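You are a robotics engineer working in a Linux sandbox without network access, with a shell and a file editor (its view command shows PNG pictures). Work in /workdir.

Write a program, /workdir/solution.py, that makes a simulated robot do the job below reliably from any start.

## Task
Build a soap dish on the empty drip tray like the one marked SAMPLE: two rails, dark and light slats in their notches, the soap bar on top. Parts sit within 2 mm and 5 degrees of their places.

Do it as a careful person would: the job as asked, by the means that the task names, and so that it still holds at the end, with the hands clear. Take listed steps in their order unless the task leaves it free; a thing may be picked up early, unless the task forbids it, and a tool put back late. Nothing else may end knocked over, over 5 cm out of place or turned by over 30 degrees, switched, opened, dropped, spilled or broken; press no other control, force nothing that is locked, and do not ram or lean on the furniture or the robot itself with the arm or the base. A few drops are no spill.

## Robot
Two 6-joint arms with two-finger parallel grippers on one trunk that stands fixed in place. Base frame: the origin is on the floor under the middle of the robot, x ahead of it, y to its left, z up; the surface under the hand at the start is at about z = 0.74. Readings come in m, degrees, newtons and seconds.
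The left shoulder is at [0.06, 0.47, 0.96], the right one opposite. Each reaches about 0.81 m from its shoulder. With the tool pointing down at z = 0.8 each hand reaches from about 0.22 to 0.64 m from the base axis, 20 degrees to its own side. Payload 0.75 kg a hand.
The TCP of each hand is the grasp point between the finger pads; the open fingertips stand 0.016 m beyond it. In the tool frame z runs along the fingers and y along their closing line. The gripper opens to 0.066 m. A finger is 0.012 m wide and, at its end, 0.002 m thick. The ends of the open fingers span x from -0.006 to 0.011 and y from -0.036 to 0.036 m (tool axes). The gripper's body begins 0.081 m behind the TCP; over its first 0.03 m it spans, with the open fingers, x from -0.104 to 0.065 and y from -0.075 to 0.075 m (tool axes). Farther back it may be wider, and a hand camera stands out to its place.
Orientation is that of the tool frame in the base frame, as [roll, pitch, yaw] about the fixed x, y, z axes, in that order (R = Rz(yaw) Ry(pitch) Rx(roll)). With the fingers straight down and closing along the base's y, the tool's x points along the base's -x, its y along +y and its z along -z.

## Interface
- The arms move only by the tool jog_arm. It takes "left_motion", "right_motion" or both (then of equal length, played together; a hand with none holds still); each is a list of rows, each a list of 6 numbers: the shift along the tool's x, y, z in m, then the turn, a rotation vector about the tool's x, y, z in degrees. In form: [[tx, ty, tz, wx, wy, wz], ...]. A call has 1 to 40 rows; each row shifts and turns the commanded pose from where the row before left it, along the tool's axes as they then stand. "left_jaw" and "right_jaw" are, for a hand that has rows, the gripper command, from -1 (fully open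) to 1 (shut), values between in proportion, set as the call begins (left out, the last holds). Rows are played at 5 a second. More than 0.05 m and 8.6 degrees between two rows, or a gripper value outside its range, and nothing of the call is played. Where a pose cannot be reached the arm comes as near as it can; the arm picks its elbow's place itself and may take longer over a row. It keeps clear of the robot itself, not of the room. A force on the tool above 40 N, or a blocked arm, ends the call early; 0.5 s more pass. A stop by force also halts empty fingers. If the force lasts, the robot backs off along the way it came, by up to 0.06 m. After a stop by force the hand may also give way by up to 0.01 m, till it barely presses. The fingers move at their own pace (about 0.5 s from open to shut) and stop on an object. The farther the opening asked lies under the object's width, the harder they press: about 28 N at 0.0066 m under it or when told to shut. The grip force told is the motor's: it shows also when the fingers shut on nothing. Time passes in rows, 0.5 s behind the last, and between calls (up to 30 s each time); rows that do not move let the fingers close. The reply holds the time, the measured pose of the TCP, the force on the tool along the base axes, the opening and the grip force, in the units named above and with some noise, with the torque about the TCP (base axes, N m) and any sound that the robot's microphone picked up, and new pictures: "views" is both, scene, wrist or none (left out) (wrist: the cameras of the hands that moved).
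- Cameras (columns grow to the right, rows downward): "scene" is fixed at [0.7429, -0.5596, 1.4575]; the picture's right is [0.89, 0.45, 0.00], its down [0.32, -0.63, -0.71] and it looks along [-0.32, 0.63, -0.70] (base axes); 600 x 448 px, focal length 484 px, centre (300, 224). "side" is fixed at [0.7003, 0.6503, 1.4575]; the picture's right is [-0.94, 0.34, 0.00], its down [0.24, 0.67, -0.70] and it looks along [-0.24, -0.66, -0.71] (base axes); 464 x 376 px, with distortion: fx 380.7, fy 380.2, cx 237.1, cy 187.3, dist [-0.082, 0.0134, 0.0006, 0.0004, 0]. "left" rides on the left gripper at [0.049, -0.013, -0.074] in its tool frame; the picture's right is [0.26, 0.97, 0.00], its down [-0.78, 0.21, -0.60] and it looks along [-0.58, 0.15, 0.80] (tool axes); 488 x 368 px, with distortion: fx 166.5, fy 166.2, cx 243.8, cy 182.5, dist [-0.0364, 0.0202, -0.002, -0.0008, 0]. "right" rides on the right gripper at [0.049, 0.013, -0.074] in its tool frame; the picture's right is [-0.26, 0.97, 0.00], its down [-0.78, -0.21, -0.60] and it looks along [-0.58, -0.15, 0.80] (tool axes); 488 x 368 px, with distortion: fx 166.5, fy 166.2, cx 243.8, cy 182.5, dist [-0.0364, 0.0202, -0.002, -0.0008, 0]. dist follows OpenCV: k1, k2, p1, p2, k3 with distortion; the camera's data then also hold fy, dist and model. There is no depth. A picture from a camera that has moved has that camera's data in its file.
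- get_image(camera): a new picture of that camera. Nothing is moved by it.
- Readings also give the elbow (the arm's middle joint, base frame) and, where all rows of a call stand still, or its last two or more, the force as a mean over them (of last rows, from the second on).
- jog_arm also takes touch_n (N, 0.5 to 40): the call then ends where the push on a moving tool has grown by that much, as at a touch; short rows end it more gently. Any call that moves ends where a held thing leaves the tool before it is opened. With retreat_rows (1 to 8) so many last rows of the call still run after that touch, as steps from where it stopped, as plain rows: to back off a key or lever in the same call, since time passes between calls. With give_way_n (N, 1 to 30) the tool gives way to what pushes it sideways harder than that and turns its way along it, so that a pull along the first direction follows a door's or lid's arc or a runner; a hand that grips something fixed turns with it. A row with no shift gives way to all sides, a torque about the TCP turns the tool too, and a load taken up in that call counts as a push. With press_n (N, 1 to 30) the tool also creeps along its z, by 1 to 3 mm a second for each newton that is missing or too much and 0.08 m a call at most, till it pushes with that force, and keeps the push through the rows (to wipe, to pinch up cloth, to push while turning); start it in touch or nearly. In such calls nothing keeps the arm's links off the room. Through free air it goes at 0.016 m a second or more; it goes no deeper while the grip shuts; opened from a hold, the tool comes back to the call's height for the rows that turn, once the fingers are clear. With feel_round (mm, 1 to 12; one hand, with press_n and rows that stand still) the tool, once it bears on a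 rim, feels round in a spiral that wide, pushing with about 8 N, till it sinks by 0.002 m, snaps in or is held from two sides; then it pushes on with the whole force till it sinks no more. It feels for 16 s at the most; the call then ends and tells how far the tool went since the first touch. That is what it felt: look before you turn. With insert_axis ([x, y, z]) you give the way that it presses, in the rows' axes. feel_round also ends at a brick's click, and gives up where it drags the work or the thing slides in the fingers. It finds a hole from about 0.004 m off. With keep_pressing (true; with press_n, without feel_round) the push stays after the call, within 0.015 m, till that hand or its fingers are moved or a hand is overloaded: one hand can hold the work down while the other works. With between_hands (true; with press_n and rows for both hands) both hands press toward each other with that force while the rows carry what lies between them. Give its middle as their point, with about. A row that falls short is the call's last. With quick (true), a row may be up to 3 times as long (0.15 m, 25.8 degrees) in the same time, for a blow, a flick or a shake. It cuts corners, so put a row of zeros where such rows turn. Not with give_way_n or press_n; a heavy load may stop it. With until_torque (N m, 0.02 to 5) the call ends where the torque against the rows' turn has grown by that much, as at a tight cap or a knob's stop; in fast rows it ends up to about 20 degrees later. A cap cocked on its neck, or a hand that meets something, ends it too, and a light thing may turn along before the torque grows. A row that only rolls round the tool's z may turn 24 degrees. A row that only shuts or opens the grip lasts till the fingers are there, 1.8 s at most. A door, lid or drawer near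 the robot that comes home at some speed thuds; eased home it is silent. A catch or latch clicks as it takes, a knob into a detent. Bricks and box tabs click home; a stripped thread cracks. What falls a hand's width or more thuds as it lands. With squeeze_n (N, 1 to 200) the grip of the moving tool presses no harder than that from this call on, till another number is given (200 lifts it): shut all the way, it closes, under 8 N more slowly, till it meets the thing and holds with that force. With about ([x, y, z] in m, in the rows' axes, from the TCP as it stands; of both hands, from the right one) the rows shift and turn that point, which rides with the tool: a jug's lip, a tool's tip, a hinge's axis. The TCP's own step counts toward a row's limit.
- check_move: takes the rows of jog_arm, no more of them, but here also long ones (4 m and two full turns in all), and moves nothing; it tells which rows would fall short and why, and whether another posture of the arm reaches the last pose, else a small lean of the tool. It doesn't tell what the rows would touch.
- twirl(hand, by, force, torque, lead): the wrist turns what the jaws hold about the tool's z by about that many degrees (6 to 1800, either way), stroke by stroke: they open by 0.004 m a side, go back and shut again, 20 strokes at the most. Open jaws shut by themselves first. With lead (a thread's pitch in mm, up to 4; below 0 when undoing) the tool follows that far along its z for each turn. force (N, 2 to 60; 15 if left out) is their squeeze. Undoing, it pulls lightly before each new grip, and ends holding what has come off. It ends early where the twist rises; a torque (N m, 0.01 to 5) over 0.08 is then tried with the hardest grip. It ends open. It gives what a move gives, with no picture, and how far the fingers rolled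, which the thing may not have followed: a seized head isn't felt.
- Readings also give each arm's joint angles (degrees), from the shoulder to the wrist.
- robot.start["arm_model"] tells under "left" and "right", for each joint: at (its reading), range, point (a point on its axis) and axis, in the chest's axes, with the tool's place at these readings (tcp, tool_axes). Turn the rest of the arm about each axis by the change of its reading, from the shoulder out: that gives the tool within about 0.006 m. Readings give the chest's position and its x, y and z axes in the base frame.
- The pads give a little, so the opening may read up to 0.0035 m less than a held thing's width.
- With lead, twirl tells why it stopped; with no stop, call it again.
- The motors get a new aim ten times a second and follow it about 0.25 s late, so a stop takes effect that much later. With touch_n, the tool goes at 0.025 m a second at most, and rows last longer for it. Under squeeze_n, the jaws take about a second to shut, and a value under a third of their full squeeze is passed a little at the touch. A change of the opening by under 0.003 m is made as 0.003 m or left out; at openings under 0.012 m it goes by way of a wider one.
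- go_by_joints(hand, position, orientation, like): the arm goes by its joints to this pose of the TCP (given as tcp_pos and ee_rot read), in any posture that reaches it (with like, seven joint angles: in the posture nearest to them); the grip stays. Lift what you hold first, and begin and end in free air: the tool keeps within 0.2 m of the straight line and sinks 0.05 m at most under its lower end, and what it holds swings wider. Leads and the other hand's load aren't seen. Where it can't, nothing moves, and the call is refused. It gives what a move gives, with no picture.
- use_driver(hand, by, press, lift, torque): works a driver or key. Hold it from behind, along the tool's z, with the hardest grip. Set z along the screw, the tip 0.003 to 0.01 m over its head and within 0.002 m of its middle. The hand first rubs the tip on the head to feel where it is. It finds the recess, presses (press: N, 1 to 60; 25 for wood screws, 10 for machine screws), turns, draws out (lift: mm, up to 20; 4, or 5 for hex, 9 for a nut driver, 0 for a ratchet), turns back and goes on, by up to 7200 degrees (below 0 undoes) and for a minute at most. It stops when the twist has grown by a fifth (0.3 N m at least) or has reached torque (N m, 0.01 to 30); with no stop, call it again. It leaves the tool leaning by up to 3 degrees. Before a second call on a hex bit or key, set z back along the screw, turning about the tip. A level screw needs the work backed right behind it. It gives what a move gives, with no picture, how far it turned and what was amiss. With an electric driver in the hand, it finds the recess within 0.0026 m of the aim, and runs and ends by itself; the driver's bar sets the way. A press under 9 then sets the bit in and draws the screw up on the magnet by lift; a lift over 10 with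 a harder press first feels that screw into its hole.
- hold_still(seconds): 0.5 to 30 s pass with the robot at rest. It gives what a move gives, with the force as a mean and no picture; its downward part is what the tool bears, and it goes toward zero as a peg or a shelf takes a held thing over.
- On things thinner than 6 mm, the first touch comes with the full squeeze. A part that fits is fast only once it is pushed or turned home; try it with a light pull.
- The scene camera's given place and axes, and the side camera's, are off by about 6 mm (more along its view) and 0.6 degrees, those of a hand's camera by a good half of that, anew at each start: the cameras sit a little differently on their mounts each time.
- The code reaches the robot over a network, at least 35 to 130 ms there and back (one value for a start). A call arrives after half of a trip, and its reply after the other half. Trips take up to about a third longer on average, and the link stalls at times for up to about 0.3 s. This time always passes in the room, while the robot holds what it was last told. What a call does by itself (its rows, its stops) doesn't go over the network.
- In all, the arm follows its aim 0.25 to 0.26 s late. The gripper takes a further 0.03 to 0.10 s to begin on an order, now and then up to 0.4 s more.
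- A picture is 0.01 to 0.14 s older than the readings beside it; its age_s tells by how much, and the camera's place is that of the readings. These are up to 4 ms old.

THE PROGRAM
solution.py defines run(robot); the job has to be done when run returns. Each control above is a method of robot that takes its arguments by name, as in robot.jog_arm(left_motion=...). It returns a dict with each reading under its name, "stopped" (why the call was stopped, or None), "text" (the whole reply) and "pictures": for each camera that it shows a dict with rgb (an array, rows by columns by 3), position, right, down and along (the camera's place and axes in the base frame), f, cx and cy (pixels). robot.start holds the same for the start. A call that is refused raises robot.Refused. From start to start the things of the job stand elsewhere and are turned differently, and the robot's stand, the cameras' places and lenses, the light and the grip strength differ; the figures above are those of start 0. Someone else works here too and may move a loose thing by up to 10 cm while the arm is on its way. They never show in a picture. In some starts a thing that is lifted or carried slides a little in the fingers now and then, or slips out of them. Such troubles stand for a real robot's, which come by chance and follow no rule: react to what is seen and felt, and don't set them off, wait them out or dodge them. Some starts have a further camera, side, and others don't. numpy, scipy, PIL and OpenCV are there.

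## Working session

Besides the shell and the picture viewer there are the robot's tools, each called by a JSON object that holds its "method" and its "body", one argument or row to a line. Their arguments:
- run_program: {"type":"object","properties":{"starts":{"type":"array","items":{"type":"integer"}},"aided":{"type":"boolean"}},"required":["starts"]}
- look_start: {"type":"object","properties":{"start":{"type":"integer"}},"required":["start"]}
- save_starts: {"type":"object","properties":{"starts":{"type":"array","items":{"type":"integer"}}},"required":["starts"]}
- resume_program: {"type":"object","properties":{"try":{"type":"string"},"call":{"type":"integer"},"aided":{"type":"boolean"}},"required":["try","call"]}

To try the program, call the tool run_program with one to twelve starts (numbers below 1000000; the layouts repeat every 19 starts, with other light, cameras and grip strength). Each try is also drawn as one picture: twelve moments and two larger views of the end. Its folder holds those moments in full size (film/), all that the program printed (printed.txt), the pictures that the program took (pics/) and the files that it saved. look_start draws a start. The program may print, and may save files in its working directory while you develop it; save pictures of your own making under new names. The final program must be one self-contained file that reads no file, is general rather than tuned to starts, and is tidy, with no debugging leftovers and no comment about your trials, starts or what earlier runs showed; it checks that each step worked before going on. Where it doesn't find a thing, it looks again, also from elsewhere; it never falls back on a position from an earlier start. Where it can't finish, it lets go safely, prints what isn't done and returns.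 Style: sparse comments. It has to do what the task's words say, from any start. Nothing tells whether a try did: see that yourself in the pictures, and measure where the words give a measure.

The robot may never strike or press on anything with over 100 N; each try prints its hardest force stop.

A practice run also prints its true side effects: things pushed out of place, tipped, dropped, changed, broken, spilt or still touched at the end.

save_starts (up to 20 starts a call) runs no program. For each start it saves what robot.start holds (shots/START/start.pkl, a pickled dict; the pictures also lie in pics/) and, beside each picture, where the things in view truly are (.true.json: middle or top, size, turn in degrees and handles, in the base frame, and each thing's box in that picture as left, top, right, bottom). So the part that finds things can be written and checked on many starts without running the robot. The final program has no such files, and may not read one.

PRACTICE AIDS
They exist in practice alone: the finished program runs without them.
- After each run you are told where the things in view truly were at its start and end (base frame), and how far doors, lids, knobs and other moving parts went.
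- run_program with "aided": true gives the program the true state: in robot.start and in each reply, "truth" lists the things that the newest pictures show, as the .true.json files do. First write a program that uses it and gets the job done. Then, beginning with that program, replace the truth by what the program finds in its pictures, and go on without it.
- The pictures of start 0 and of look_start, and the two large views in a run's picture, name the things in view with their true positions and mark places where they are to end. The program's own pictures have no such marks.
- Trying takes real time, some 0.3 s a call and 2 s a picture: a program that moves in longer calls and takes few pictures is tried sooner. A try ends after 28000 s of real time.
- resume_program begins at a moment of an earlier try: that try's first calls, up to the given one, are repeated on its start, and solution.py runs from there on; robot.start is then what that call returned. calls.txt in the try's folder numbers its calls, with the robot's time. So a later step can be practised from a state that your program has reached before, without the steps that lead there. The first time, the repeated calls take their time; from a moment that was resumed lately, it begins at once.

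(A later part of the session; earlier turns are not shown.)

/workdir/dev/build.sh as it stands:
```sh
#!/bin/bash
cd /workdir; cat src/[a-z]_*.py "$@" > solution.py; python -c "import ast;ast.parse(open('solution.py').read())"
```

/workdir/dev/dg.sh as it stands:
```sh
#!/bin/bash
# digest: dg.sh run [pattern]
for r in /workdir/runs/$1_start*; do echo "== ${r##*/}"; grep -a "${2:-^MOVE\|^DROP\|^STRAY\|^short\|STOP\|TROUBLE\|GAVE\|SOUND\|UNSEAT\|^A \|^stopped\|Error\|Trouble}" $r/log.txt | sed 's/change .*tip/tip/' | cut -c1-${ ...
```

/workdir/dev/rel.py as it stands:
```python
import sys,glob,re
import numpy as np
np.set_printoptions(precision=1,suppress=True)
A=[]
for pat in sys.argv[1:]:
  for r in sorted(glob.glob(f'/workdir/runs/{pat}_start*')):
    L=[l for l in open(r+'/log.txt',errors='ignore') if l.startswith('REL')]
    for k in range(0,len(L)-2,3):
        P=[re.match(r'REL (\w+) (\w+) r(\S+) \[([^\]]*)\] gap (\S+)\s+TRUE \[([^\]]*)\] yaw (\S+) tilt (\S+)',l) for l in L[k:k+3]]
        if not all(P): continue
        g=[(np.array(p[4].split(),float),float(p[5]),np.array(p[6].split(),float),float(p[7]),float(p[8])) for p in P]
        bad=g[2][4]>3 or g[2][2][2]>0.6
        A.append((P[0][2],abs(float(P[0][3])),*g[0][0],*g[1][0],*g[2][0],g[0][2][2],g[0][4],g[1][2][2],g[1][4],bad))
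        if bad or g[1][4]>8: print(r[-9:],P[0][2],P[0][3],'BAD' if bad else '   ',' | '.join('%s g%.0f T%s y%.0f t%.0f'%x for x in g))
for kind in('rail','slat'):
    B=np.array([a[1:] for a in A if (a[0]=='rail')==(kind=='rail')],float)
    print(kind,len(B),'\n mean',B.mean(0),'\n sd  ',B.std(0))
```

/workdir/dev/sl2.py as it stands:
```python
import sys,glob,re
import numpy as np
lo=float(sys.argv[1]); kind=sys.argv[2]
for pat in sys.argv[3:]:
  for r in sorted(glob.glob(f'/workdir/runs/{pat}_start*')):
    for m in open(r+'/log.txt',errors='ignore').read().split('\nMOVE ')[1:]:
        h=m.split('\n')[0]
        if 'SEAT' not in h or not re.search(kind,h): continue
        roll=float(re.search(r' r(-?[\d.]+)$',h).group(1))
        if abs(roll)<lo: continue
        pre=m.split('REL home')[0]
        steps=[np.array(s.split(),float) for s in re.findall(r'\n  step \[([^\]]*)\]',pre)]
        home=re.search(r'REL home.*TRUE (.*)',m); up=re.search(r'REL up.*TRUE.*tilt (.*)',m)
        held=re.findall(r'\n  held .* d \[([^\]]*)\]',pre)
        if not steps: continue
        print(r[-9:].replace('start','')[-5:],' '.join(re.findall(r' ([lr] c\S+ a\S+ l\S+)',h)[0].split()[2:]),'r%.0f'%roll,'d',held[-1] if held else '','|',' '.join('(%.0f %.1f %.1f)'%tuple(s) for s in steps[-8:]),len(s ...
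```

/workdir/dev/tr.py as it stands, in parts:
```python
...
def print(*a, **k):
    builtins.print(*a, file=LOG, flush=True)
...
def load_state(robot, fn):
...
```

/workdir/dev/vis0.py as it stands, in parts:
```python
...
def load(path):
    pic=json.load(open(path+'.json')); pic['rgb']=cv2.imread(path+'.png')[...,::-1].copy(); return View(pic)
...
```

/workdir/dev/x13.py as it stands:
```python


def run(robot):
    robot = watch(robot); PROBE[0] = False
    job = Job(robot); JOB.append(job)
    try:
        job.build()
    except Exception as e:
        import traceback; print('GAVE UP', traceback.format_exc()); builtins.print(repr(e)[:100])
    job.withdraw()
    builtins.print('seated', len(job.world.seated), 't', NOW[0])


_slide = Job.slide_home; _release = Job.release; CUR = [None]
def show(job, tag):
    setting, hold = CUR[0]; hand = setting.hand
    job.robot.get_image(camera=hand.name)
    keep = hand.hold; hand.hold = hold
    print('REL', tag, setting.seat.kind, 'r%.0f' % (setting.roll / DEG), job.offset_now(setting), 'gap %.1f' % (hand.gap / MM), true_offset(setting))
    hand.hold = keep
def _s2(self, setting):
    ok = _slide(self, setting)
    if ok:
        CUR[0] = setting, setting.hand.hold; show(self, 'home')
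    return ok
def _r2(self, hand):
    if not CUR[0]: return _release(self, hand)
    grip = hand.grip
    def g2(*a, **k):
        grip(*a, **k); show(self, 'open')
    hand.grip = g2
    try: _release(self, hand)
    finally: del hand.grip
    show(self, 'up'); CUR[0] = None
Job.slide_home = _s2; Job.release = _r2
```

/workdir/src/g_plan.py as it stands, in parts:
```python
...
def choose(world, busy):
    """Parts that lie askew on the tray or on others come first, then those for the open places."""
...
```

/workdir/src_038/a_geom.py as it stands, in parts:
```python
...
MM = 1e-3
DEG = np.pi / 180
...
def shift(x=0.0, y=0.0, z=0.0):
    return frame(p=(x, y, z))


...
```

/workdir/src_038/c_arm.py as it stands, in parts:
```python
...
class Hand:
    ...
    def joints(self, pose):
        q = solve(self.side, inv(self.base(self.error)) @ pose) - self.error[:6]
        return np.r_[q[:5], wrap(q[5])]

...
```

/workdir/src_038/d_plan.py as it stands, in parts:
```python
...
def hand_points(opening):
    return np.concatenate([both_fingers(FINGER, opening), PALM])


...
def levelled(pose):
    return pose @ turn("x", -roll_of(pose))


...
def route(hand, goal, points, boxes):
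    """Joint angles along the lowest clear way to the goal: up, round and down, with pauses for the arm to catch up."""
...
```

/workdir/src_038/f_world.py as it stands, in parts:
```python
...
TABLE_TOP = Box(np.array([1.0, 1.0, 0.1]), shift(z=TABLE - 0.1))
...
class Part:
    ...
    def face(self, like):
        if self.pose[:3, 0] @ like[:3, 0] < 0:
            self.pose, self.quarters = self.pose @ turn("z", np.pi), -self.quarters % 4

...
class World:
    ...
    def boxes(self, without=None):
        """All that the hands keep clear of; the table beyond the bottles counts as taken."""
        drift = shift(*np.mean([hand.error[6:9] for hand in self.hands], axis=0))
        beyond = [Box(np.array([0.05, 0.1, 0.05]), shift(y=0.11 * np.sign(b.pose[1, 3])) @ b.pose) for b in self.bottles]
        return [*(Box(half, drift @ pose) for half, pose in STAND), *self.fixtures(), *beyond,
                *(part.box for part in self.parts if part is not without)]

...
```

{"method": "resume_program", "body": {
  "try": "039_start1054",
  "call": 113,
  "aided": true
}}

```text
start 1054: the program crashed; ended at 354 s after 12 calls; force stops 0; side effects: sd rail0 is still touched; picture: runs/047_start1054/film.png
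truly, at the start (base frame, m): notched rail middle [0.383, -0.133, 0.75], turned 18.0 degrees; notched rail middle [0.514, 0.003, 0.75], turned 93.0 degrees; dark slat middle [0.376, 0.299, 0.749], turned 141.0 degrees; light slat middle [0.512, 0.156, 0.749], turned -122.0 degrees; dark slat middle [0.377, 0.203, 0.749], turned -93.0 degrees; light slat middle [0.497, 0.264, 0.749], turned 37.0 degrees; dark slat middle [0.347, -0.007, 0.749], turned -2.0 degrees; spearmint soap bar middle [0.685, 0.319, 0.752], turned -104.0 degrees; rosemary scent bottle middle [0.498, -0.255, 0.788], turned -87.0 degrees; spearmint scent bottle middle [0.588, -0.235, 0.788], turned -86.0 degrees; drip tray middle [0.638, 0.08, 0.748], turned -90.0 degrees
truly, at the end (base frame, m): notched rail middle [0.665, 0.079, 0.759], turned -90.0 degrees; notched rail middle [0.612, 0.079, 0.758], turned 90.0 degrees; dark slat middle [0.376, 0.299, 0.749], turned 141.0 degrees; light slat middle [0.512, 0.156, 0.749], turned -122.0 degrees; dark slat middle [0.377, 0.203, 0.749], turned -93.0 degrees; light slat middle [0.497, 0.264, 0.749], turned 37.0 degrees; dark slat middle [0.347, -0.007, 0.749], turned -2.0 degrees; spearmint soap bar middle [0.685, 0.319, 0.752], turned -104.0 degrees; drip tray middle [0.639, 0.079, 0.748], turned -90.0 degrees; sample soap dish middle [0.836, 0.158, 0.786], turned -108.0 degrees; rosemary scent bottle middle [0.498, -0.255, 0.788], turned -87.0 degrees; spearmint scent bottle middle [0.588, -0.235, 0.788], turned -86.0 degrees; eucalyptus scent bottle middle [0.683, -0.265, 0.788], turned -96.0 degrees
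Traceback (most recent call last):
  File "solution.py", line 2070, in run
    job.pick(move); del hand.go
    ~~~~~~~~^^^^^^
  File "solution.py", line 1686, in pick
    self.close_on(hand, part, move.hold, levelled)
    ~~~~~~~~~~~~~^^^^^^^^^^^^^^^^^^^^^^^^^^^^^^^^^
  File "solution.py", line 1677, in close_on
    raise Trouble(f"the fingers missed the {part.kind} part")
<run_path>.Trouble: the fingers missed the rail part
```

```bash
cd /workdir; dev/build.sh dev/tr.py dev/x13.py
```

```text
(no output)
```

{"method": "run_program", "body": {
  "starts": [1054,1073,66,47,1130,1111,1149,1168,72,711],
  "aided": true
}}

```text
start 1054: the program ran to its end; ended at 836 s after 347 calls; force stops 0; side effects: none; picture: runs/048_start1054/film.png
truly, at the start (base frame, m): notched rail middle [0.383, -0.133, 0.75], turned 18.0 degrees; notched rail middle [0.514, 0.003, 0.75], turned 93.0 degrees; dark slat middle [0.376, 0.299, 0.749], turned 141.0 degrees; light slat middle [0.512, 0.156, 0.749], turned -122.0 degrees; dark slat middle [0.377, 0.203, 0.749], turned -93.0 degrees; light slat middle [0.497, 0.264, 0.749], turned 37.0 degrees; dark slat middle [0.347, -0.007, 0.749], turned -2.0 degrees; spearmint soap bar middle [0.685, 0.319, 0.752], turned -104.0 degrees; rosemary scent bottle middle [0.498, -0.255, 0.788], turned -87.0 degrees; spearmint scent bottle middle [0.588, -0.235, 0.788], turned -86.0 degrees; drip tray middle [0.638, 0.08, 0.748], turned -90.0 degrees
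truly, at the end (base frame, m): notched rail middle [0.666, 0.08, 0.758], turned -91.0 degrees; notched rail middle [0.611, 0.081, 0.758], turned 89.0 degrees; dark slat middle [0.638, 0.081, 0.767], turned -1.0 degrees; light slat middle [0.638, 0.055, 0.767], turned 178.0 degrees; dark slat middle [0.639, 0.132, 0.767], turned 179.0 degrees; light slat middle [0.638, 0.106, 0.767], turned -1.0 degrees; dark slat middle [0.638, 0.028, 0.767], turned -1.0 degrees; spearmint soap bar middle [0.638, 0.081, 0.788], turned 90.0 degrees; rosemary scent bottle middle [0.498, -0.255, 0.788], turned -87.0 degrees; spearmint scent bottle middle [0.588, -0.235, 0.788], turned -86.0 degrees
seated 8 t 836.4

start 1073: the program ran to its end; ended at 863 s after 356 calls; force stops 0; side effects: none; picture: runs/048_start1073/film.png
truly, at the start (base frame, m): notched rail middle [0.383, -0.133, 0.75], turned 18.0 degrees; notched rail middle [0.514, 0.003, 0.75], turned 93.0 degrees; dark slat middle [0.376, 0.299, 0.749], turned 141.0 degrees; light slat middle [0.512, 0.156, 0.749], turned -122.0 degrees; dark slat middle [0.377, 0.203, 0.749], turned -93.0 degrees; light slat middle [0.497, 0.264, 0.749], turned 37.0 degrees; dark slat middle [0.347, -0.007, 0.749], turned -2.0 degrees; spearmint soap bar middle [0.685, 0.319, 0.752], turned -104.0 degrees; rosemary scent bottle middle [0.498, -0.255, 0.788], turned -87.0 degrees; drip tray middle [0.638, 0.08, 0.748], turned -90.0 degrees; spearmint scent bottle middle [0.588, -0.235, 0.788], turned -86.0 degrees
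truly, at the end (base frame, m): notched rail middle [0.665, 0.08, 0.758], turned -90.0 degrees; notched rail middle [0.611, 0.082, 0.758], turned 90.0 degrees; dark slat middle [0.638, 0.133, 0.767], turned -1.0 degrees; light slat middle [0.637, 0.055, 0.767], turned 178.0 degrees; dark slat middle [0.638, 0.081, 0.767], turned 179.0 degrees; light slat middle [0.638, 0.107, 0.767], turned -1.0 degrees; dark slat middle [0.638, 0.029, 0.767], turned -1.0 degrees; spearmint soap bar middle [0.638, 0.082, 0.788], turned 90.0 degrees; rosemary scent bottle middle [0.498, -0.255, 0.788], turned -87.0 degrees; spearmint scent bottle middle [0.588, -0.235, 0.788], turned -86.0 degrees
seated 8 t 862.8

start 66: the program ran to its end; ended at 1001 s after 391 calls; force stops 0; side effects: none; picture: runs/048_start66/film.png
truly, at the start (base frame, m): notched rail middle [0.383, -0.133, 0.75], turned 18.0 degrees; notched rail middle [0.514, 0.003, 0.75], turned 93.0 degrees; dark slat middle [0.376, 0.299, 0.749], turned 141.0 degrees; light slat middle [0.512, 0.156, 0.749], turned -122.0 degrees; dark slat middle [0.377, 0.203, 0.749], turned -93.0 degrees; light slat middle [0.497, 0.264, 0.749], turned 37.0 degrees; dark slat middle [0.347, -0.007, 0.749], turned -2.0 degrees; spearmint soap bar middle [0.685, 0.319, 0.752], turned -104.0 degrees; rosemary scent bottle middle [0.498, -0.255, 0.788], turned -87.0 degrees; spearmint scent bottle middle [0.588, -0.235, 0.788], turned -86.0 degrees; drip tray middle [0.638, 0.08, 0.748], turned -90.0 degrees
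truly, at the end (base frame, m): notched rail middle [0.664, 0.08, 0.758], turned -90.0 degrees; notched rail middle [0.61, 0.082, 0.758], turned 90.0 degrees; dark slat middle [0.637, 0.081, 0.767], turned -1.0 degrees; light slat middle [0.637, 0.055, 0.767], turned 178.0 degrees; dark slat middle [0.637, 0.133, 0.767], turned 179.0 degrees; light slat middle [0.637, 0.107, 0.767], turned -1.0 degrees; dark slat middle [0.637, 0.029, 0.767], turned -1.0 degrees; spearmint soap bar middle [0.637, 0.081, 0.788], turned 90.0 degrees; rosemary scent bottle middle [0.498, -0.255, 0.788], turned -87.0 degrees; spearmint scent bottle middle [0.588, -0.235, 0.788], turned -86.0 degrees
seated 8 t 1001.4

start 47: the program ran to its end; ended at 805 s after 332 calls; force stops 0; side effects: none; picture: runs/048_start47/film.png
truly, at the start (base frame, m): notched rail middle [0.383, -0.133, 0.75], turned 18.0 degrees; notched rail middle [0.514, 0.003, 0.75], turned 93.0 degrees; dark slat middle [0.376, 0.3, 0.749], turned 141.0 degrees; light slat middle [0.512, 0.156, 0.749], turned -122.0 degrees; dark slat middle [0.377, 0.203, 0.749], turned -93.0 degrees; light slat middle [0.497, 0.264, 0.749], turned 37.0 degrees; dark slat middle [0.347, -0.006, 0.749], turned -2.0 degrees; spearmint soap bar middle [0.684, 0.32, 0.752], turned -104.0 degrees; rosemary scent bottle middle [0.498, -0.255, 0.788], turned -87.0 degrees; spearmint scent bottle middle [0.588, -0.235, 0.788], turned -86.0 degrees; drip tray middle [0.638, 0.08, 0.748], turned -90.0 degrees
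truly, at the end (base frame, m): notched rail middle [0.665, 0.08, 0.758], turned -91.0 degrees; notched rail middle [0.611, 0.081, 0.758], turned 89.0 degrees; dark slat middle [0.638, 0.133, 0.767], turned -1.0 degrees; light slat middle [0.637, 0.055, 0.767], turned 178.0 degrees; dark slat middle [0.638, 0.081, 0.767], turned 179.0 degrees; light slat middle [0.638, 0.107, 0.767], turned -1.0 degrees; dark slat middle [0.637, 0.029, 0.767], turned 179.0 degrees; spearmint soap bar middle [0.638, 0.081, 0.788], turned 90.0 degrees; rosemary scent bottle middle [0.498, -0.255, 0.788], turned -87.0 degrees; spearmint scent bottle middle [0.588, -0.235, 0.788], turned -86.0 degrees
seated 8 t 805.1

start 1130: the program ran to its end; ended at 821 s after 344 calls; force stops 0; side effects: none; picture: runs/048_start1130/film.png
truly, at the start (base frame, m): notched rail middle [0.383, -0.133, 0.75], turned 18.0 degrees; notched rail middle [0.514, 0.003, 0.75], turned 93.0 degrees; dark slat middle [0.376, 0.3, 0.749], turned 141.0 degrees; light slat middle [0.512, 0.156, 0.749], turned -122.0 degrees; dark slat middle [0.377, 0.203, 0.749], turned -93.0 degrees; light slat middle [0.497, 0.264, 0.749], turned 37.0 degrees; dark slat middle [0.347, -0.006, 0.749], turned -2.0 degrees; spearmint soap bar middle [0.684, 0.32, 0.752], turned -104.0 degrees; rosemary scent bottle middle [0.498, -0.255, 0.788], turned -87.0 degrees; spearmint scent bottle middle [0.588, -0.235, 0.788], turned -86.0 degrees; drip tray middle [0.638, 0.08, 0.748], turned -90.0 degrees
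truly, at the end (base frame, m): notched rail middle [0.666, 0.08, 0.758], turned -90.0 degrees; notched rail middle [0.612, 0.082, 0.758], turned 89.0 degrees; dark slat middle [0.639, 0.133, 0.767], turned -1.0 degrees; light slat middle [0.639, 0.055, 0.767], turned 178.0 degrees; dark slat middle [0.638, 0.081, 0.767], turned 179.0 degrees; light slat middle [0.639, 0.107, 0.767], turned -1.0 degrees; dark slat middle [0.638, 0.029, 0.767], turned -1.0 degrees; spearmint soap bar middle [0.637, 0.081, 0.788], turned 90.0 degrees; rosemary scent bottle middle [0.498, -0.255, 0.788], turned -87.0 degrees; spearmint scent bottle middle [0.588, -0.235, 0.788], turned -86.0 degrees
seated 8 t 821.0

start 1111: the program ran to its end; ended at 860 s after 360 calls; force stops 0; side effects: none; picture: runs/048_start1111/film.png
truly, at the start (base frame, m): notched rail middle [0.383, -0.133, 0.75], turned 18.0 degrees; notched rail middle [0.514, 0.003, 0.75], turned 93.0 degrees; dark slat middle [0.376, 0.3, 0.749], turned 141.0 degrees; light slat middle [0.512, 0.156, 0.749], turned -122.0 degrees; dark slat middle [0.377, 0.203, 0.749], turned -93.0 degrees; light slat middle [0.497, 0.264, 0.749], turned 37.0 degrees; dark slat middle [0.347, -0.006, 0.749], turned -2.0 degrees; spearmint soap bar middle [0.684, 0.32, 0.752], turned -104.0 degrees; rosemary scent bottle middle [0.498, -0.255, 0.788], turned -87.0 degrees; spearmint scent bottle middle [0.588, -0.235, 0.788], turned -86.0 degrees; drip tray middle [0.638, 0.08, 0.748], turned -90.0 degrees; eucalyptus scent bottle middle [0.683, -0.265, 0.788], turned -96.0 degrees
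truly, at the end (base frame, m): notched rail middle [0.665, 0.08, 0.758], turned -90.0 degrees; notched rail middle [0.611, 0.082, 0.758], turned 90.0 degrees; dark slat middle [0.638, 0.133, 0.767], turned -1.0 degrees; light slat middle [0.638, 0.055, 0.767], turned -1.0 degrees; dark slat middle [0.638, 0.081, 0.767], turned 179.0 degrees; light slat middle [0.638, 0.107, 0.767], turned -1.0 degrees; dark slat middle [0.637, 0.029, 0.767], turned -1.0 degrees; spearmint soap bar middle [0.636, 0.082, 0.788], turned 89.0 degrees; rosemary scent bottle middle [0.498, -0.255, 0.788], turned -87.0 degrees; spearmint scent bottle middle [0.588, -0.235, 0.788], turned -86.0 degrees
seated 8 t 860.2

start 1149: the program ran to its end; ended at 822 s after 340 calls; force stops 0; side effects: none; picture: runs/048_start1149/film.png
truly, at the start (base frame, m): notched rail middle [0.383, -0.133, 0.75], turned 18.0 degrees; notched rail middle [0.514, 0.003, 0.75], turned 93.0 degrees; dark slat middle [0.376, 0.299, 0.749], turned 141.0 degrees; light slat middle [0.512, 0.156, 0.749], turned -122.0 degrees; dark slat middle [0.377, 0.203, 0.749], turned -93.0 degrees; light slat middle [0.497, 0.264, 0.749], turned 37.0 degrees; dark slat middle [0.347, -0.007, 0.749], turned -2.0 degrees; spearmint soap bar middle [0.685, 0.319, 0.752], turned -104.0 degrees; drip tray middle [0.638, 0.08, 0.748], turned -90.0 degrees; rosemary scent bottle middle [0.498, -0.255, 0.788], turned -87.0 degrees
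truly, at the end (base frame, m): notched rail middle [0.664, 0.08, 0.758], turned -90.0 degrees; notched rail middle [0.61, 0.081, 0.758], turned 90.0 degrees; dark slat middle [0.637, 0.133, 0.767], turned -2.0 degrees; light slat middle [0.637, 0.055, 0.767], turned -2.0 degrees; dark slat middle [0.637, 0.08, 0.767], turned 178.0 degrees; light slat middle [0.637, 0.106, 0.767], turned -1.0 degrees; dark slat middle [0.636, 0.029, 0.767], turned -1.0 degrees; spearmint soap bar middle [0.636, 0.082, 0.788], turned 90.0 degrees; rosemary scent bottle middle [0.498, -0.255, 0.788], turned -87.0 degrees; spearmint scent bottle middle [0.588, -0.235, 0.788], turned -86.0 degrees
seated 8 t 821.5

start 1168: the program ran to its end; ended at 1057 s after 447 calls; force stops 0; side effects: none; picture: runs/048_start1168/film.png
truly, at the start (base frame, m): notched rail middle [0.383, -0.133, 0.75], turned 18.0 degrees; notched rail middle [0.514, 0.003, 0.75], turned 93.0 degrees; dark slat middle [0.376, 0.299, 0.749], turned 141.0 degrees; light slat middle [0.512, 0.156, 0.749], turned -122.0 degrees; dark slat middle [0.377, 0.203, 0.749], turned -93.0 degrees; light slat middle [0.497, 0.264, 0.749], turned 37.0 degrees; dark slat middle [0.347, -0.007, 0.749], turned -2.0 degrees; spearmint soap bar middle [0.685, 0.319, 0.752], turned -104.0 degrees; rosemary scent bottle middle [0.498, -0.255, 0.788], turned -87.0 degrees; drip tray middle [0.638, 0.08, 0.748], turned -90.0 degrees; spearmint scent bottle middle [0.588, -0.235, 0.788], turned -86.0 degrees
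truly, at the end (base frame, m): notched rail middle [0.666, 0.08, 0.758], turned -90.0 degrees; notched rail middle [0.612, 0.081, 0.758], turned 89.0 degrees; dark slat middle [0.639, 0.133, 0.767], turned -1.0 degrees; light slat middle [0.638, 0.055, 0.767], turned -1.0 degrees; dark slat middle [0.639, 0.081, 0.767], turned 179.0 degrees; light slat middle [0.639, 0.107, 0.767], turned 0.0 degrees; dark slat middle [0.638, 0.028, 0.767], turned -1.0 degrees; spearmint soap bar middle [0.638, 0.081, 0.788], turned 90.0 degrees; rosemary scent bottle middle [0.498, -0.255, 0.788], turned -87.0 degrees; spearmint scent bottle middle [0.588, -0.235, 0.788], turned -86.0 degrees
seated 8 t 1056.8

start 72: the program ran to its end; ended at 791 s after 314 calls; force stops 0; side effects: none; picture: runs/048_start72/film.png
truly, at the start (base frame, m): notched rail middle [0.418, 0.028, 0.75], turned -103.0 degrees; notched rail middle [0.344, -0.197, 0.75], turned -150.0 degrees; dark slat middle [0.464, -0.187, 0.749], turned 85.0 degrees; light slat middle [0.308, 0.042, 0.749], turned -122.0 degrees; dark slat middle [0.339, 0.177, 0.749], turned -87.0 degrees; light slat middle [0.436, -0.101, 0.749], turned -172.0 degrees; dark slat middle [0.438, 0.216, 0.749], turned 12.0 degrees; spearmint soap bar middle [0.521, 0.11, 0.752], turned -135.0 degrees; drip tray middle [0.588, -0.07, 0.748], turned -90.0 degrees; rosemary scent bottle middle [0.448, -0.405, 0.788], turned -87.0 degrees; spearmint scent bottle middle [0.538, -0.385, 0.788], turned -86.0 degrees
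truly, at the end (base frame, m): notched rail middle [0.614, -0.07, 0.758], turned -90.0 degrees; notched rail middle [0.56, -0.07, 0.758], turned 90.0 degrees; dark slat middle [0.586, -0.122, 0.767], turned 180.0 degrees; light slat middle [0.586, -0.044, 0.767], turned 180.0 degrees; dark slat middle [0.586, -0.07, 0.767], turned 180.0 degrees; light slat middle [0.586, -0.096, 0.767], turned 180.0 degrees; dark slat middle [0.586, -0.019, 0.767], turned 0.0 degrees; spearmint soap bar middle [0.586, -0.071, 0.788], turned 90.0 degrees; rosemary scent bottle middle [0.448, -0.405, 0.788], turned -87.0 degrees; spearmint scent bottle middle [0.538, -0.385, 0.788], turned -86.0 degrees; eucalyptus scent bottle middle [0.633, -0.415, 0.788], turned -96.0 degrees
seated 8 t 790.9

start 711: the program ran to its end; ended at 1101 s after 441 calls; force stops 0; side effects: none; picture: runs/048_start711/film.png
truly, at the start (base frame, m): notched rail middle [0.368, -0.207, 0.75], turned -114.0 degrees; notched rail middle [0.497, -0.228, 0.75], turned 176.0 degrees; dark slat middle [0.388, -0.07, 0.749], turned -180.0 degrees; light slat middle [0.541, 0.248, 0.749], turned -135.0 degrees; dark slat middle [0.447, 0.004, 0.749], turned 127.0 degrees; light slat middle [0.334, 0.134, 0.749], turned -2.0 degrees; dark slat middle [0.466, 0.153, 0.749], turned 102.0 degrees; spearmint soap bar middle [0.576, 0.131, 0.752], turned -155.0 degrees; rosemary scent bottle middle [0.448, -0.355, 0.788], turned -87.0 degrees; spearmint scent bottle middle [0.538, -0.335, 0.788], turned -86.0 degrees; eucalyptus scent bottle middle [0.633, -0.365, 0.788], turned -96.0 degrees; drip tray middle [0.588, -0.02, 0.748], turned -90.0 degrees
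truly, at the end (base frame, m): notched rail middle [0.614, -0.019, 0.758], turned 90.0 degrees; notched rail middle [0.56, -0.019, 0.758], turned -90.0 degrees; dark slat middle [0.586, -0.019, 0.767], turned -180.0 degrees; light slat middle [0.586, 0.007, 0.767], turned -180.0 degrees; dark slat middle [0.586, -0.071, 0.767], turned 0.0 degrees; light slat middle [0.586, -0.045, 0.767], turned -180.0 degrees; dark slat middle [0.586, 0.033, 0.767], turned -180.0 degrees; spearmint soap bar middle [0.587, -0.018, 0.788], turned 90.0 degrees; rosemary scent bottle middle [0.448, -0.355, 0.788], turned -87.0 degrees; spearmint scent bottle middle [0.538, -0.335, 0.788], turned -86.0 degrees; eucalyptus scent bottle middle [0.633, -0.365, 0.788], turned -96.0 degrees
seated 8 t 1100.9
```

```bash
cd /workdir; R=$(ls runs | tail -1 | cut -c1-3); echo $R; python3 dev/rel.py $R; dev/dg.sh $R '^A \|^TROUBLE\|STOP\|SOUND' 70 | tr '\n' ';' | cut -c1-1800; echo; python3 dev/sl2.py 10.5 'dark|light' $R | cut -c1-220
```

```text
048
8_start47 dark -12     [1.1 1.4 2.6] g10 T[ 1. -1.  3.] y-1 t12 | [0.2 3.9 3. ] g18 T[-0. -1.  2.] y-1 t13 | [-0.6  1.9 38.1] g18 T[-0. -0.  0.] y-1 t0
rail 20 
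 mean [14.4 -0.2  0.6  1.5 -0.5  2.9  2.5 -0.8  2.5 36.2  2.3 15.1  0.   0.
  0. ] 
 sd   [5.  0.7 0.8 1.3 0.8 2.3 1.5 1.2 2.7 2.1 1.1 5.3 0.  0.  0. ]
slat 50 
 mean [10.4  0.4  0.   0.4  0.   0.4 -0.5 -0.7  0.2 32.8  1.4 10.7  0.1  0.4
  0. ] 
 sd   [1.  1.  0.7 0.6 1.1 1.7 1.7 1.6 1.9 2.5 0.7 1.  0.3 2.1 0. ]
== 048_start1054;TROUBLE None the light part is not where it was seen;== 048_start1073;TROUBLE None the light part is not where it was seen;== 048_start1111;A soap part sits badly; setting it again.;== 048_start1130;== 048_start1149;== 048_start1168;TROUBLE None the light part is not where it was seen;A soap part sits badly; setting it again.;A soap part sits badly; setting it again.;== 048_start47;TROUBLE None the dark part is not where it was seen;== 048_start66;  STOP 93 stopped in row 6 (left hand): the held thing left the tool; ;TROUBLE None the left arm was stopped in row 6 (left hand): the held t;  STOP 110 stopped in row 8 (right hand): the held thing left the tool;TROUBLE None the right arm was stopped in row 8 (right hand): the held;TROUBLE None the dark part is not where it was seen;  STOP 342 stopped in row 5 (left hand): the held thing left the tool;;TROUBLE None the left arm was stopped in row 5 (left hand): the held t;== 048_start711;  STOP 76 stopped in row 1 (right hand): the held thing left the tool;;TROUBLE None the right arm was stopped in row 1 (right hand): the held;A soap part sits badly; setting it again.;A soap part sits badly; setting it again.;  STOP 394 stopped in row 5 (right hand): the held thing left the tool;TROUBLE None the right arm was stopped in row 5 (right hand): the held;== 048_start72;TROUBLE None the right arm was at the end of its reach;TROUBLE None the right arm was at the end of its reach;TROUBLE None the right arm was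 at the end of its reach;TROUBLE None the right arm was at the end of its reach;TROUBLE None the right arm was at the end of its reach;TROUBLE None the right arm was at the end of its reach;TROUBLE None the right arm was at the end of its reach;

1054 a-12 l42 r-13 d -0.  -0.2 -0.  | (-0 4.1 5.6) (-1 -0.1 2.0) (3 2.1 2.0) (-1 0.2 1.5) (-1 0.4 1.2) 5 | [-1.  0.  3.] y0 t13 -> 0
1073 a-12 l42 r-12 d  1.1 -1.5 -1.  | (1 4.2 7.6) (0 0.1 5.9) (2 0.1 4.5) (-2 -0.5 4.8) (0 0.2 3.6) (2 1.0 1.8) (2 1.2 0.4) 7 | [ 1. -1.  2.] y-1 t12 -> 0
1111 a-12 l42 r-12 d  1.1 -1.5 -0.6 | (-0 1.3 5.0) (-2 0.8 2.5) (0 1.5 0.5) (-0 1.1 -0.1) 4 | [ 0. -1.  1.] y0 t12 -> 0
1130 a-12 l42 r-13 d  0.4 -0.8 -0.7 | (0 3.0 4.7) (-1 0.2 0.6) (0 0.4 0.3) 3 | [-1. -0.  2.] y0 t13 -> 0
1149 a-12 l42 r-12 d  1.3 -1.3 -0.9 | (-0 2.3 4.0) (-1 0.8 1.6) (-1 0.8 1.3) 3 | [-2. -1.  3.] y-1 t12 -> 0
1168 a-12 l42 r-13 d -0.3 -0.1 -0.2 | (1 1.8 3.2) (-0 -0.0 1.1) (1 0.5 1.0) 3 | [ 1. -1.  2.] y0 t14 -> 0
8_47 a-12 l42 r-12 d  0.9 -1.6  0.4 | (0 2.7 5.1) (-2 0.7 3.8) (1 1.0 2.2) (-2 1.1 3.7) (-2 1.2 4.0) (1 1.1 2.5) (1 1.4 2.6) 7 | [ 1. -1.  3.] y-1 t12 -> 0
8_66 a-12 l42 r-12 d  0.1 -0.8  0.1 | (1 4.7 8.5) (-2 -0.2 4.6) (0 0.6 0.8) (1 1.0 0.7) 4 | [ 1. -0.  1.] y0 t12 -> 0
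8_72 a-12 l42 r-13 d  1.4  0.2 -0.8 | (-0 1.9 3.5) (0 -0.2 0.6) (1 -0.0 0.4) 3 | [-1. -1.  2.] y0 t12 -> 0
```

```bash
cd /workdir; grep -a -n "^MOVE\|^short\|^TROUBLE\|^WORLD\|^SAMPLE\|^mount" runs/048_start72/log.txt | cut -c1-260 | head -40; grep -a -c "^short" runs/0[34]*/log.txt | grep -v ":0" | tr '\n' ' '
```

```text
1:WORLD t 0 tray [595.3 -72.4] 89.4 sample ('0.39', array([199. , -22.6])) [None, None, None, None, None] bottles [[-140.0, -324.0], [-53.0, -306.0], [43.0, -336.0]]
3:mount left 0.066 [ 48.2 -13.5 -78.4]
7:SAMPLE agree 0.72 [-5.3 -5.3  1.3 -0.7  0.7  0.5] v004
8:mount right 0.066 [ 45.7  13.7 -69.7]
12:WORLD t 157 tray [595.3 -72.4] 89.4 sample ('0.39', array([205.2, -26.7])) [-0.56, 0.12, -0.77, 0.12, -0.55] bottles [[-140.0, -324.0], [-53.0, -306.0], [43.0, -336.0]]
14:MOVE 40 t157 rail [-168   98] r c0.0 a-11 l38 p0 SEAT [27  0] r-10.0
34:MOVE 69 t226 rail [-246 -125] r c0.0 a-11 l38 p0 SEAT [-27   0] r-10.0
55:MOVE 97 t286 dark [-246  248] r c0.2 a2 l38 p5 SEAT [0 0] r10.0
75:MOVE 128 t363 light [-150  -32] r c0.0 a2 l38 p0 SEAT [  0 -26] r10.0
95:MOVE 155 t421 light [-280  114] r c3.8 a2 l27 p-15 SEAT [ 0 26] r10.0
96:short right ['right hand out of reach, approached as far as the arm can: row 23 (row 23: joint 6 at its end (1 is at the shoulder); short by 0.013 m and 4.0 degrees)']
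97:TROUBLE None the right arm was at the end of its reach
99:MOVE 157 t429 light [-280  114] r c3.8 a2 l27 p-15 SEAT [ 0 26] r10.0
100:short right ['right hand out of reach, approached as far as the arm can: row 6 (row 6: joint 6 at its end (1 is at the shoulder); short by 0.027 m and 3.0 degrees)']
101:TROUBLE None the right arm was at the end of its reach
103:MOVE 160 t434 light [-280  114] r c4.4 a2 l27 p-15 SEAT [ 0 26] r10.0
104:short right ['right hand out of reach, approached as far as the arm can: row 6 (row 6: joint 6 at its end (1 is at the shoulder); short by 0.03 m and 2.0 degrees)']
105:TROUBLE None the right arm was at the end of its reach
107:MOVE 163 t439 light [-280  114] r c4.4 a2 l27 p-15 SEAT [ 0 26] r10.0
108:short right ['right hand out of reach, approached as far as the arm can: row 7 (row 7: joint 6 at its end (1 is at the shoulder); short by 0.011 m and 1.0 degrees)']
109:TROUBLE None the right arm was at the end of its reach
111:MOVE 166 t445 light [-280  114] r c5.0 a2 l27 p-15 SEAT [ 0 26] r10.0
112:short right ['right hand out of reach, approached as far as the arm can: row 6 (row 6: joint 6 at its end (1 is at the shoulder); short by 0.022 m and 1.0 degrees)']
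113:TROUBLE None the right arm was at the end of its reach
115:MOVE 169 t451 light [-280  114] r c5.1 a-5 l27 p-15 SEAT [ 0 26] r10.0
116:short right ['right hand out of reach, approached as far as the arm can: row 7 (row 7: joint 6 at its end (1 is at the shoulder); short by 0.01 m and 1.0 degrees)']
117:TROUBLE None the right arm was at the end of its reach
119:MOVE 172 t457 light [-280  114] r c4.8 a2 l27 p-15 SEAT [ 0 26] r10.0
120:short right ['right hand out of reach, approached as far as the arm can: row 7 (row 7: joint 6 at its end (1 is at the shoulder); short by 0.019 m and 1.0 degrees)']
121:TROUBLE None the right arm was at the end of its reach
123:MOVE 175 t462 light [-280  114] r c5.3 a2 l38 p-20 SEAT [ 0 26] r10.0
143:MOVE 207 t545 dark [-125 -116] r c0.2 a2 l38 p-5 SEAT [ -1 -52] r10.0
163:MOVE 236 t610 dark [-148  287] l c4.9 a-12 l42 p0 SEAT [ 1 52] r-13.0
183:MOVE 265 t683 soap [-65 180] l c3.4 a14 l33 p0 STAGE
191:MOVE 283 t720 soap [-69 167] r c1.0 a-12 l38 p0 SEAT [0 0] r-0.1
runs/030_start46/log.txt:1 runs/031_start61/log.txt:10 runs/034_start65/log.txt:1 runs/034_start72/log.txt:2 runs/034_start73/log.txt:1 runs/035_start408/log.txt:1 runs/035_start711/log.txt:1 runs/036_start33/log.txt:1 runs/045_start1054/log.txt:1 runs/045_start66/log.txt:1 runs/048_start66/log.txt:3 runs/048_start711/log.txt:2 runs/048_start72/log.txt:7 
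```

```bash
cd /workdir; for s in 1111 1168 711; do echo == $s; grep -a -A400 "^MOVE.* soap .*SEAT" runs/048_start$s/log.txt | grep -a "^MOVE\|  step\|seat soap\|loosened\|^A \|^TROUBLE" | sed 's/ F \[.*//' | cut -c1-150; done
```

```text
== 1111
MOVE 302 t742 soap [-111  174] l c1.3 a0 l42 p0 SEAT [0 0] r12.1
  step [-0.3  0.2  1.5]
  loosened 56.6 [13.8  0.5 54.2]
  seat soap agree 0.82 [-0.5  1.8 -0.  -0.   0.  -0. ] v109 TRUE [ 2.  1. 40.] 90.0 tilt 0 d [-0.2 -0.5 -0. ] -0.0
A soap part sits badly; setting it again.
MOVE 325 t787 soap [2 1] l c7.3 a-12 l42 p-15 SEAT [0 0] r10.6
  step [0.2 1.5 6. ]
  step [-0.5 -0.   1.8]
  loosened 60.2 [26.6  1.3 60. ]
  seat soap agree 0.82 [-0.1 -1.2 -0.  -0.  -0.  -0.4] v125 TRUE [-1.  1. 40.] 89.0 tilt 0 d [-0.2 -0.9 -0. ] 0.6
== 1168
MOVE 319 t795 soap [-123  172] l c1.8 a0 l38 p0 SEAT [0 0] r13.6
  step [ 0.4 -0.1  0.7]
  loosened 56.5 [14.8  4.5 56.1]
  seat soap agree 0.79 [ 0.5 -1.4 -0.  -0.   0.  -0.2] v112 TRUE [-2.  0. 40.] 90.0 tilt 0 d [ 0.6 -0.5 -0. ] -0.2
  seat soap agree 0.79 [ 0.5 -1.4 -0.  -0.   0.  -0.2] v113 TRUE [-2.  0. 40.] 90.0 tilt 0 d [ 0.6 -0.5 -0. ] -0.2
A soap part sits badly; setting it again.
MOVE 348 t849 soap [-1  0] l c7.6 a-12 l38 p-15 SEAT [0 0] r12.1
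  step [ 0.8 -0.6 -0.2]
  step [-0.2 -0.3  0.6]
  loosened 60.0 [25.8  4.2 55.5]
  seat soap agree 0.77 [-0.1 -2.5 -0.   0.  -0.   0.3] v129 TRUE [-3.  0. 40.] 90.0 tilt 0 d [ 0.5  0.1 -0. ] 0.3
  seat soap agree 0.77 [-0.1 -2.5 -0.   0.  -0.   0.3] v130 TRUE [-3.  0. 40.] 90.0 tilt 0 d [ 0.5  0.1 -0. ] 0.3
A soap part sits badly; setting it again.
MOVE 385 t918 soap [-3  0] l c18.6 a-27 l42 p-10 STAGE
MOVE 413 t981 soap [-153   10] l c2.0 a0 l42 p0 SEAT [0 0] r13.6
  step [ 0.2 -0.   0.8]
  loosened 56.8 [14.   3.6 53.6]
  seat soap agree 0.77 [ 0.2 -1.1 -0.  -0.1  0.  -0. ] v150 TRUE [-1.  0. 40.] 90.0 tilt 0 d [-0.1 -0.2 -0. ] -0.0
  seat soap agree 0.77 [ 0.2 -1.1 -0.  -0.1  0.  -0. ] v151 TRUE [-1.  0. 40.] 90.0 tilt 0 d [-0.1 -0.2 -0. ] -0.0
== 711
MOVE 306 t755 soap [-15 150] l c1.5 a-12 l42 p0 SEAT [0 0] r10.6
  step [1.3 1.6 6.1]
  step [-0.5 -1.2 -0.8]
  step [0.2 1.1 6.9]
  step [ 0.3 -0.3  2. ]
  loosened 56.4 [26.3  2.9 55. ]
  seat soap agree 0.84 [ 0.4 -1.2 -0.   0.  -0.  -0. ] v117 TRUE [-1. -1. 40.] 90.0 tilt 0 d [-0.2  0.6 -0. ] -0.0
A soap part sits badly; setting it again.
MOVE 355 t851 soap [-1  0] r c4.4 a-12 l38 p10 SEAT [0 0] r-7.6
  step [-0.2  0.1  1.4]
  loosened 56.4 [-26.4   1.7  50.6]
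  seat soap agree 0.84 [-0.1  1.5 -0.   0.   0.   0.5] v131 TRUE [-1. -1. 40.] 91.0 tilt 0 d [-0.5  0.9 -0. ] -0.5
A soap part sits badly; setting it again.
MOVE 385 t918 soap [-2  0] r c11.2 a-27 l42 p5 STAGE
TROUBLE None the right arm was stopped in row 5 (right hand): the held thing left the tool; the commanded pose is now the measured one
MOVE 412 t1033 soap [  1 -19] r c1.8 a-12 l38 p5 SEAT [0 0] r-7.6
  step [0.1 0.1 2. ]
  loosened 56.7 [-25.3   1.3  51.2]
  seat soap agree 0.82 [ 0.5 -0.3 -0.  -0.   0.   0.1] v155 TRUE [ 0.  1. 40.] 90.0 tilt 0 d [ 0.3 -0.5 -0. ] 0.1
```

```bash
cd /workdir; cat dev/common.py | head -30; python3 - <<'E'
import pickle
s=pickle.load(open('/workdir/shots/0/start.pkl','rb'))
print([ (j.get('range')) for j in (s['arm_model']['right']['joints'] if 'joints' in s['arm_model']['right'] else [])] or s['arm_model']['right'])
E
grep -ah "^short" runs/03[0-9]*/log.txt runs/04*/log.txt | grep -av "left the tool" | sed 's/.*(row [0-9]*: //' | cut -c1-90 | sort | uniq -c
```

```text
import sys,pickle,json,time,glob,os
for f in sorted(glob.glob('/workdir/src/[%s]_*.py'%os.environ.get('SRC','a-z'))): exec(compile(open(f).read(),f,'exec'))
np.set_printoptions(precision=2,suppress=True,linewidth=170)
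U=np.array([1e3]*3+[1/DEG]*3)
def draw(v,items,sc=2,box=None,mask=False):
    im=(255*(v.rgb[...,::-1]/255.)**0.8).astype(np.uint8)
    if mask: im[...,0]=np.where(v.blocked>0,np.minimum(im[...,0].astype(int)+70,255),im[...,0])
    im=cv2.resize(im,None,fx=sc,fy=sc,interpolation=cv2.INTER_CUBIC).copy()
    for i,(kd,T) in enumerate(items):
        P=visible(v,alone(kd),T,[x for k,x in enumerate(items) if k!=i],2).points
        for u in v.project(apply(T,P)): cv2.circle(im,tuple(((u+.5)*sc-.5).round().astype(int)),0 if sc<3 else 1,[(0,0,255),(0,255,255),(255,0,255),(0,255,0)][i%4],-1)
    return im if box is None else im[box[1]*sc:box[3]*sc,box[0]*sc:box[2]*sc]
def montage(ims,cols,fn='/workdir/dev/z.png'):
    H=max(i.shape[0] for i in ims);W=max(i.shape[1] for i in ims); rows=(len(ims)+cols-1)//cols
    M=np.zeros((rows*H,cols*W,3),np.uint8)
    for k,i in enumerate(ims): M[k//cols*H:k//cols*H+i.shape[0],k%cols*W:k%cols*W+i.shape[1]]=i
    cv2.imwrite(fn,M)
def readpose(r,h): return frame(Rotation.from_euler('xyz',r[h+'_ee_rot'],degrees=True).as_matrix(),r[h+'_tcp_pos'])
{'at': [53.55, 24.92, 0.0, 61.03, -0.04, 94.85, 53.38], 'range': [[-175.0, 175.0], [-104.0, 70.0], [0.0, 0.0], [2.0, 178.0], [-175.0, 175.0], [-105.0, 126.0], [-175.0, 175.0]], 'point': [[0.06, -0.47, -0.048], [0.06, -0.47, 0.0], [0.06, -0.47, 0.0], [0.1672, -0.3249, 0.247], [0.2857, -0.1644, 0.2611], [0.345, -0.0842, 0.2682], [0.3442, -0.0854, 0.1634]], 'axis': [[0.0, 0.0, 1.0], [-0.8044, 0.5941, 0.0], [0.0, 0.0, 0.0], [-0.8044, 0.5941, 0.0], [0.5926, 0.8024, 0.0706], [-0.8043, 0.5942, -0.0006], [-0.0078, -0.0116, -0.9999]], 'slides': [False, False, False, False, False, False, False], 'tcp': [0.3435, -0.0865, 0.0684], 'tool_axes': [[-1.0, -0.0021, 0.007], [-0.0022, 0.9999, -0.0116], [-0.007, -0.0116,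 -0.9999]]}
      1 joint 6 at its end (1 is at the shoulder); short by 0.01 m and 1.0 degrees)']
      1 joint 6 at its end (1 is at the shoulder); short by 0.011 m and 1.0 degrees)']
      1 joint 6 at its end (1 is at the shoulder); short by 0.013 m and 4.0 degrees)']
      1 joint 6 at its end (1 is at the shoulder); short by 0.019 m and 1.0 degrees)']
      1 joint 6 at its end (1 is at the shoulder); short by 0.022 m and 1.0 degrees)']
      1 joint 6 at its end (1 is at the shoulder); short by 0.027 m and 3.0 degrees)']
      1 joint 6 at its end (1 is at the shoulder); short by 0.03 m and 2.0 degrees)']
      1 short left stopped in row 5 (left hand): the force on the tool passed its limit at 40 N (t
      1 short right stopped in row 3 (right hand): the force on the tool changed by as much as was
      2 the arm would meet the robot's body; short by 0.008 m and 1.0 degrees)"]
      1 the arm would meet the robot's body; short by 0.008 m and 2.0 degrees)"]
      6 the arm would meet the robot's body; short by 0.009 m and 1.0 degrees)"]
      1 the arm would meet the robot's body; short by 0.01 m and 1.0 degrees)"]
```

```bash
cd /workdir; cat > dev/t70.py <<'E'
exec(open('/workdir/dev/common.py').read()); montage_=montage
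exec(open('/workdir/dev/tr.py').read())
class Rb:
    class Refused(Exception): pass
for st in ('155','157'):
    JOB.clear(); job=load_state(Rb(),'/workdir/runs/048_start72/state%s.pkl'%st); w=job.world
    hand=job.hands[1]
    print('q',hand.q/DEG,'err',hand.error[:6]/DEG)
    move=choose(w,job.busy); part=move.part; part.face(move.start)
    goal=levelled(part.pose)@shift(z=40*MM)@move.hold
    print(' goal',hand.joints(goal)/DEG,' grasp',hand.joints(levelled(part.pose)@move.hold)/DEG)
    path=route(hand,goal,hand_points(part.opening),[TABLE_TOP,*w.boxes()])
    print((path/DEG).round(0).astype(int)[-16:])
E
python3 dev/t70.py; grep -al "robot's body" runs/03[0-9]*/log.txt runs/04*/log.txt; grep -a -B3 "robot's body" runs/034_start72/log.txt runs/036_start33/log.txt runs/035_start408/log.txt | cut -c1-200
```

```text
q [  48.4   48.3   66.   -31.3   45.7 -116.5] err [-0.4  0.1 -0.1  2.   1.5 -0.8]
 goal [ 60.9  37.6  91.1  26.5  24.  164.4]  grasp [ 60.9  42.6  91.   32.3  19.9 158.1]
[[  56   29   68   -1   56 -160]
 [  57   28   71    2   55 -164]
 [  58   27   73    5   53 -168]
 [  59   25   75    8   52 -172]
 [  60   24   77   11   50 -176]
 [  61   23   79   14   49 -180]
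 [  61   23   79   14   49 -180]
 [  61   23   79   14   49 -180]
 [  61   24   82   14   45  179]
 [  61   25   84   15   42  178]
 [  61   27   86   17   39  176]
 [  61   28   88   18   35  174]
 [  61   30   89   20   32  172]
 [  61   33   90   22   29  170]
 [  61   35   91   24   27  167]
 [  61   38   91   27   24  164]]
q [  60.7   20.3   74.1    9.8   54.  -174.5] err [-0.4  0.1 -0.1  2.   1.5 -0.8]
 goal [ 60.9  37.6  91.1  26.5  24.  164.4]  grasp [ 60.9  42.6  91.   32.3  19.9 158.1]
[[  61   20   74   10   54 -174]
 [  61   20   74   10   54 -174]
 [  61   20   74   10   54 -174]
 [  61   22   77   12   51 -177]
 [  61   23   79   14   49 -180]
 [  61   23   79   14   49 -180]
 [  61   23   79   14   49 -180]
 [  61   24   82   14   45  179]
 [  61   25   84   15   42  178]
 [  61   27   86   17   39  176]
 [  61   28   88   18   35  174]
 [  61   30   89   20   32  172]
 [  61   33   90   22   29  170]
 [  61   35   91   24   27  167]
 [  61   38   91   27   24  164]]
runs/031_start61/log.txt
```

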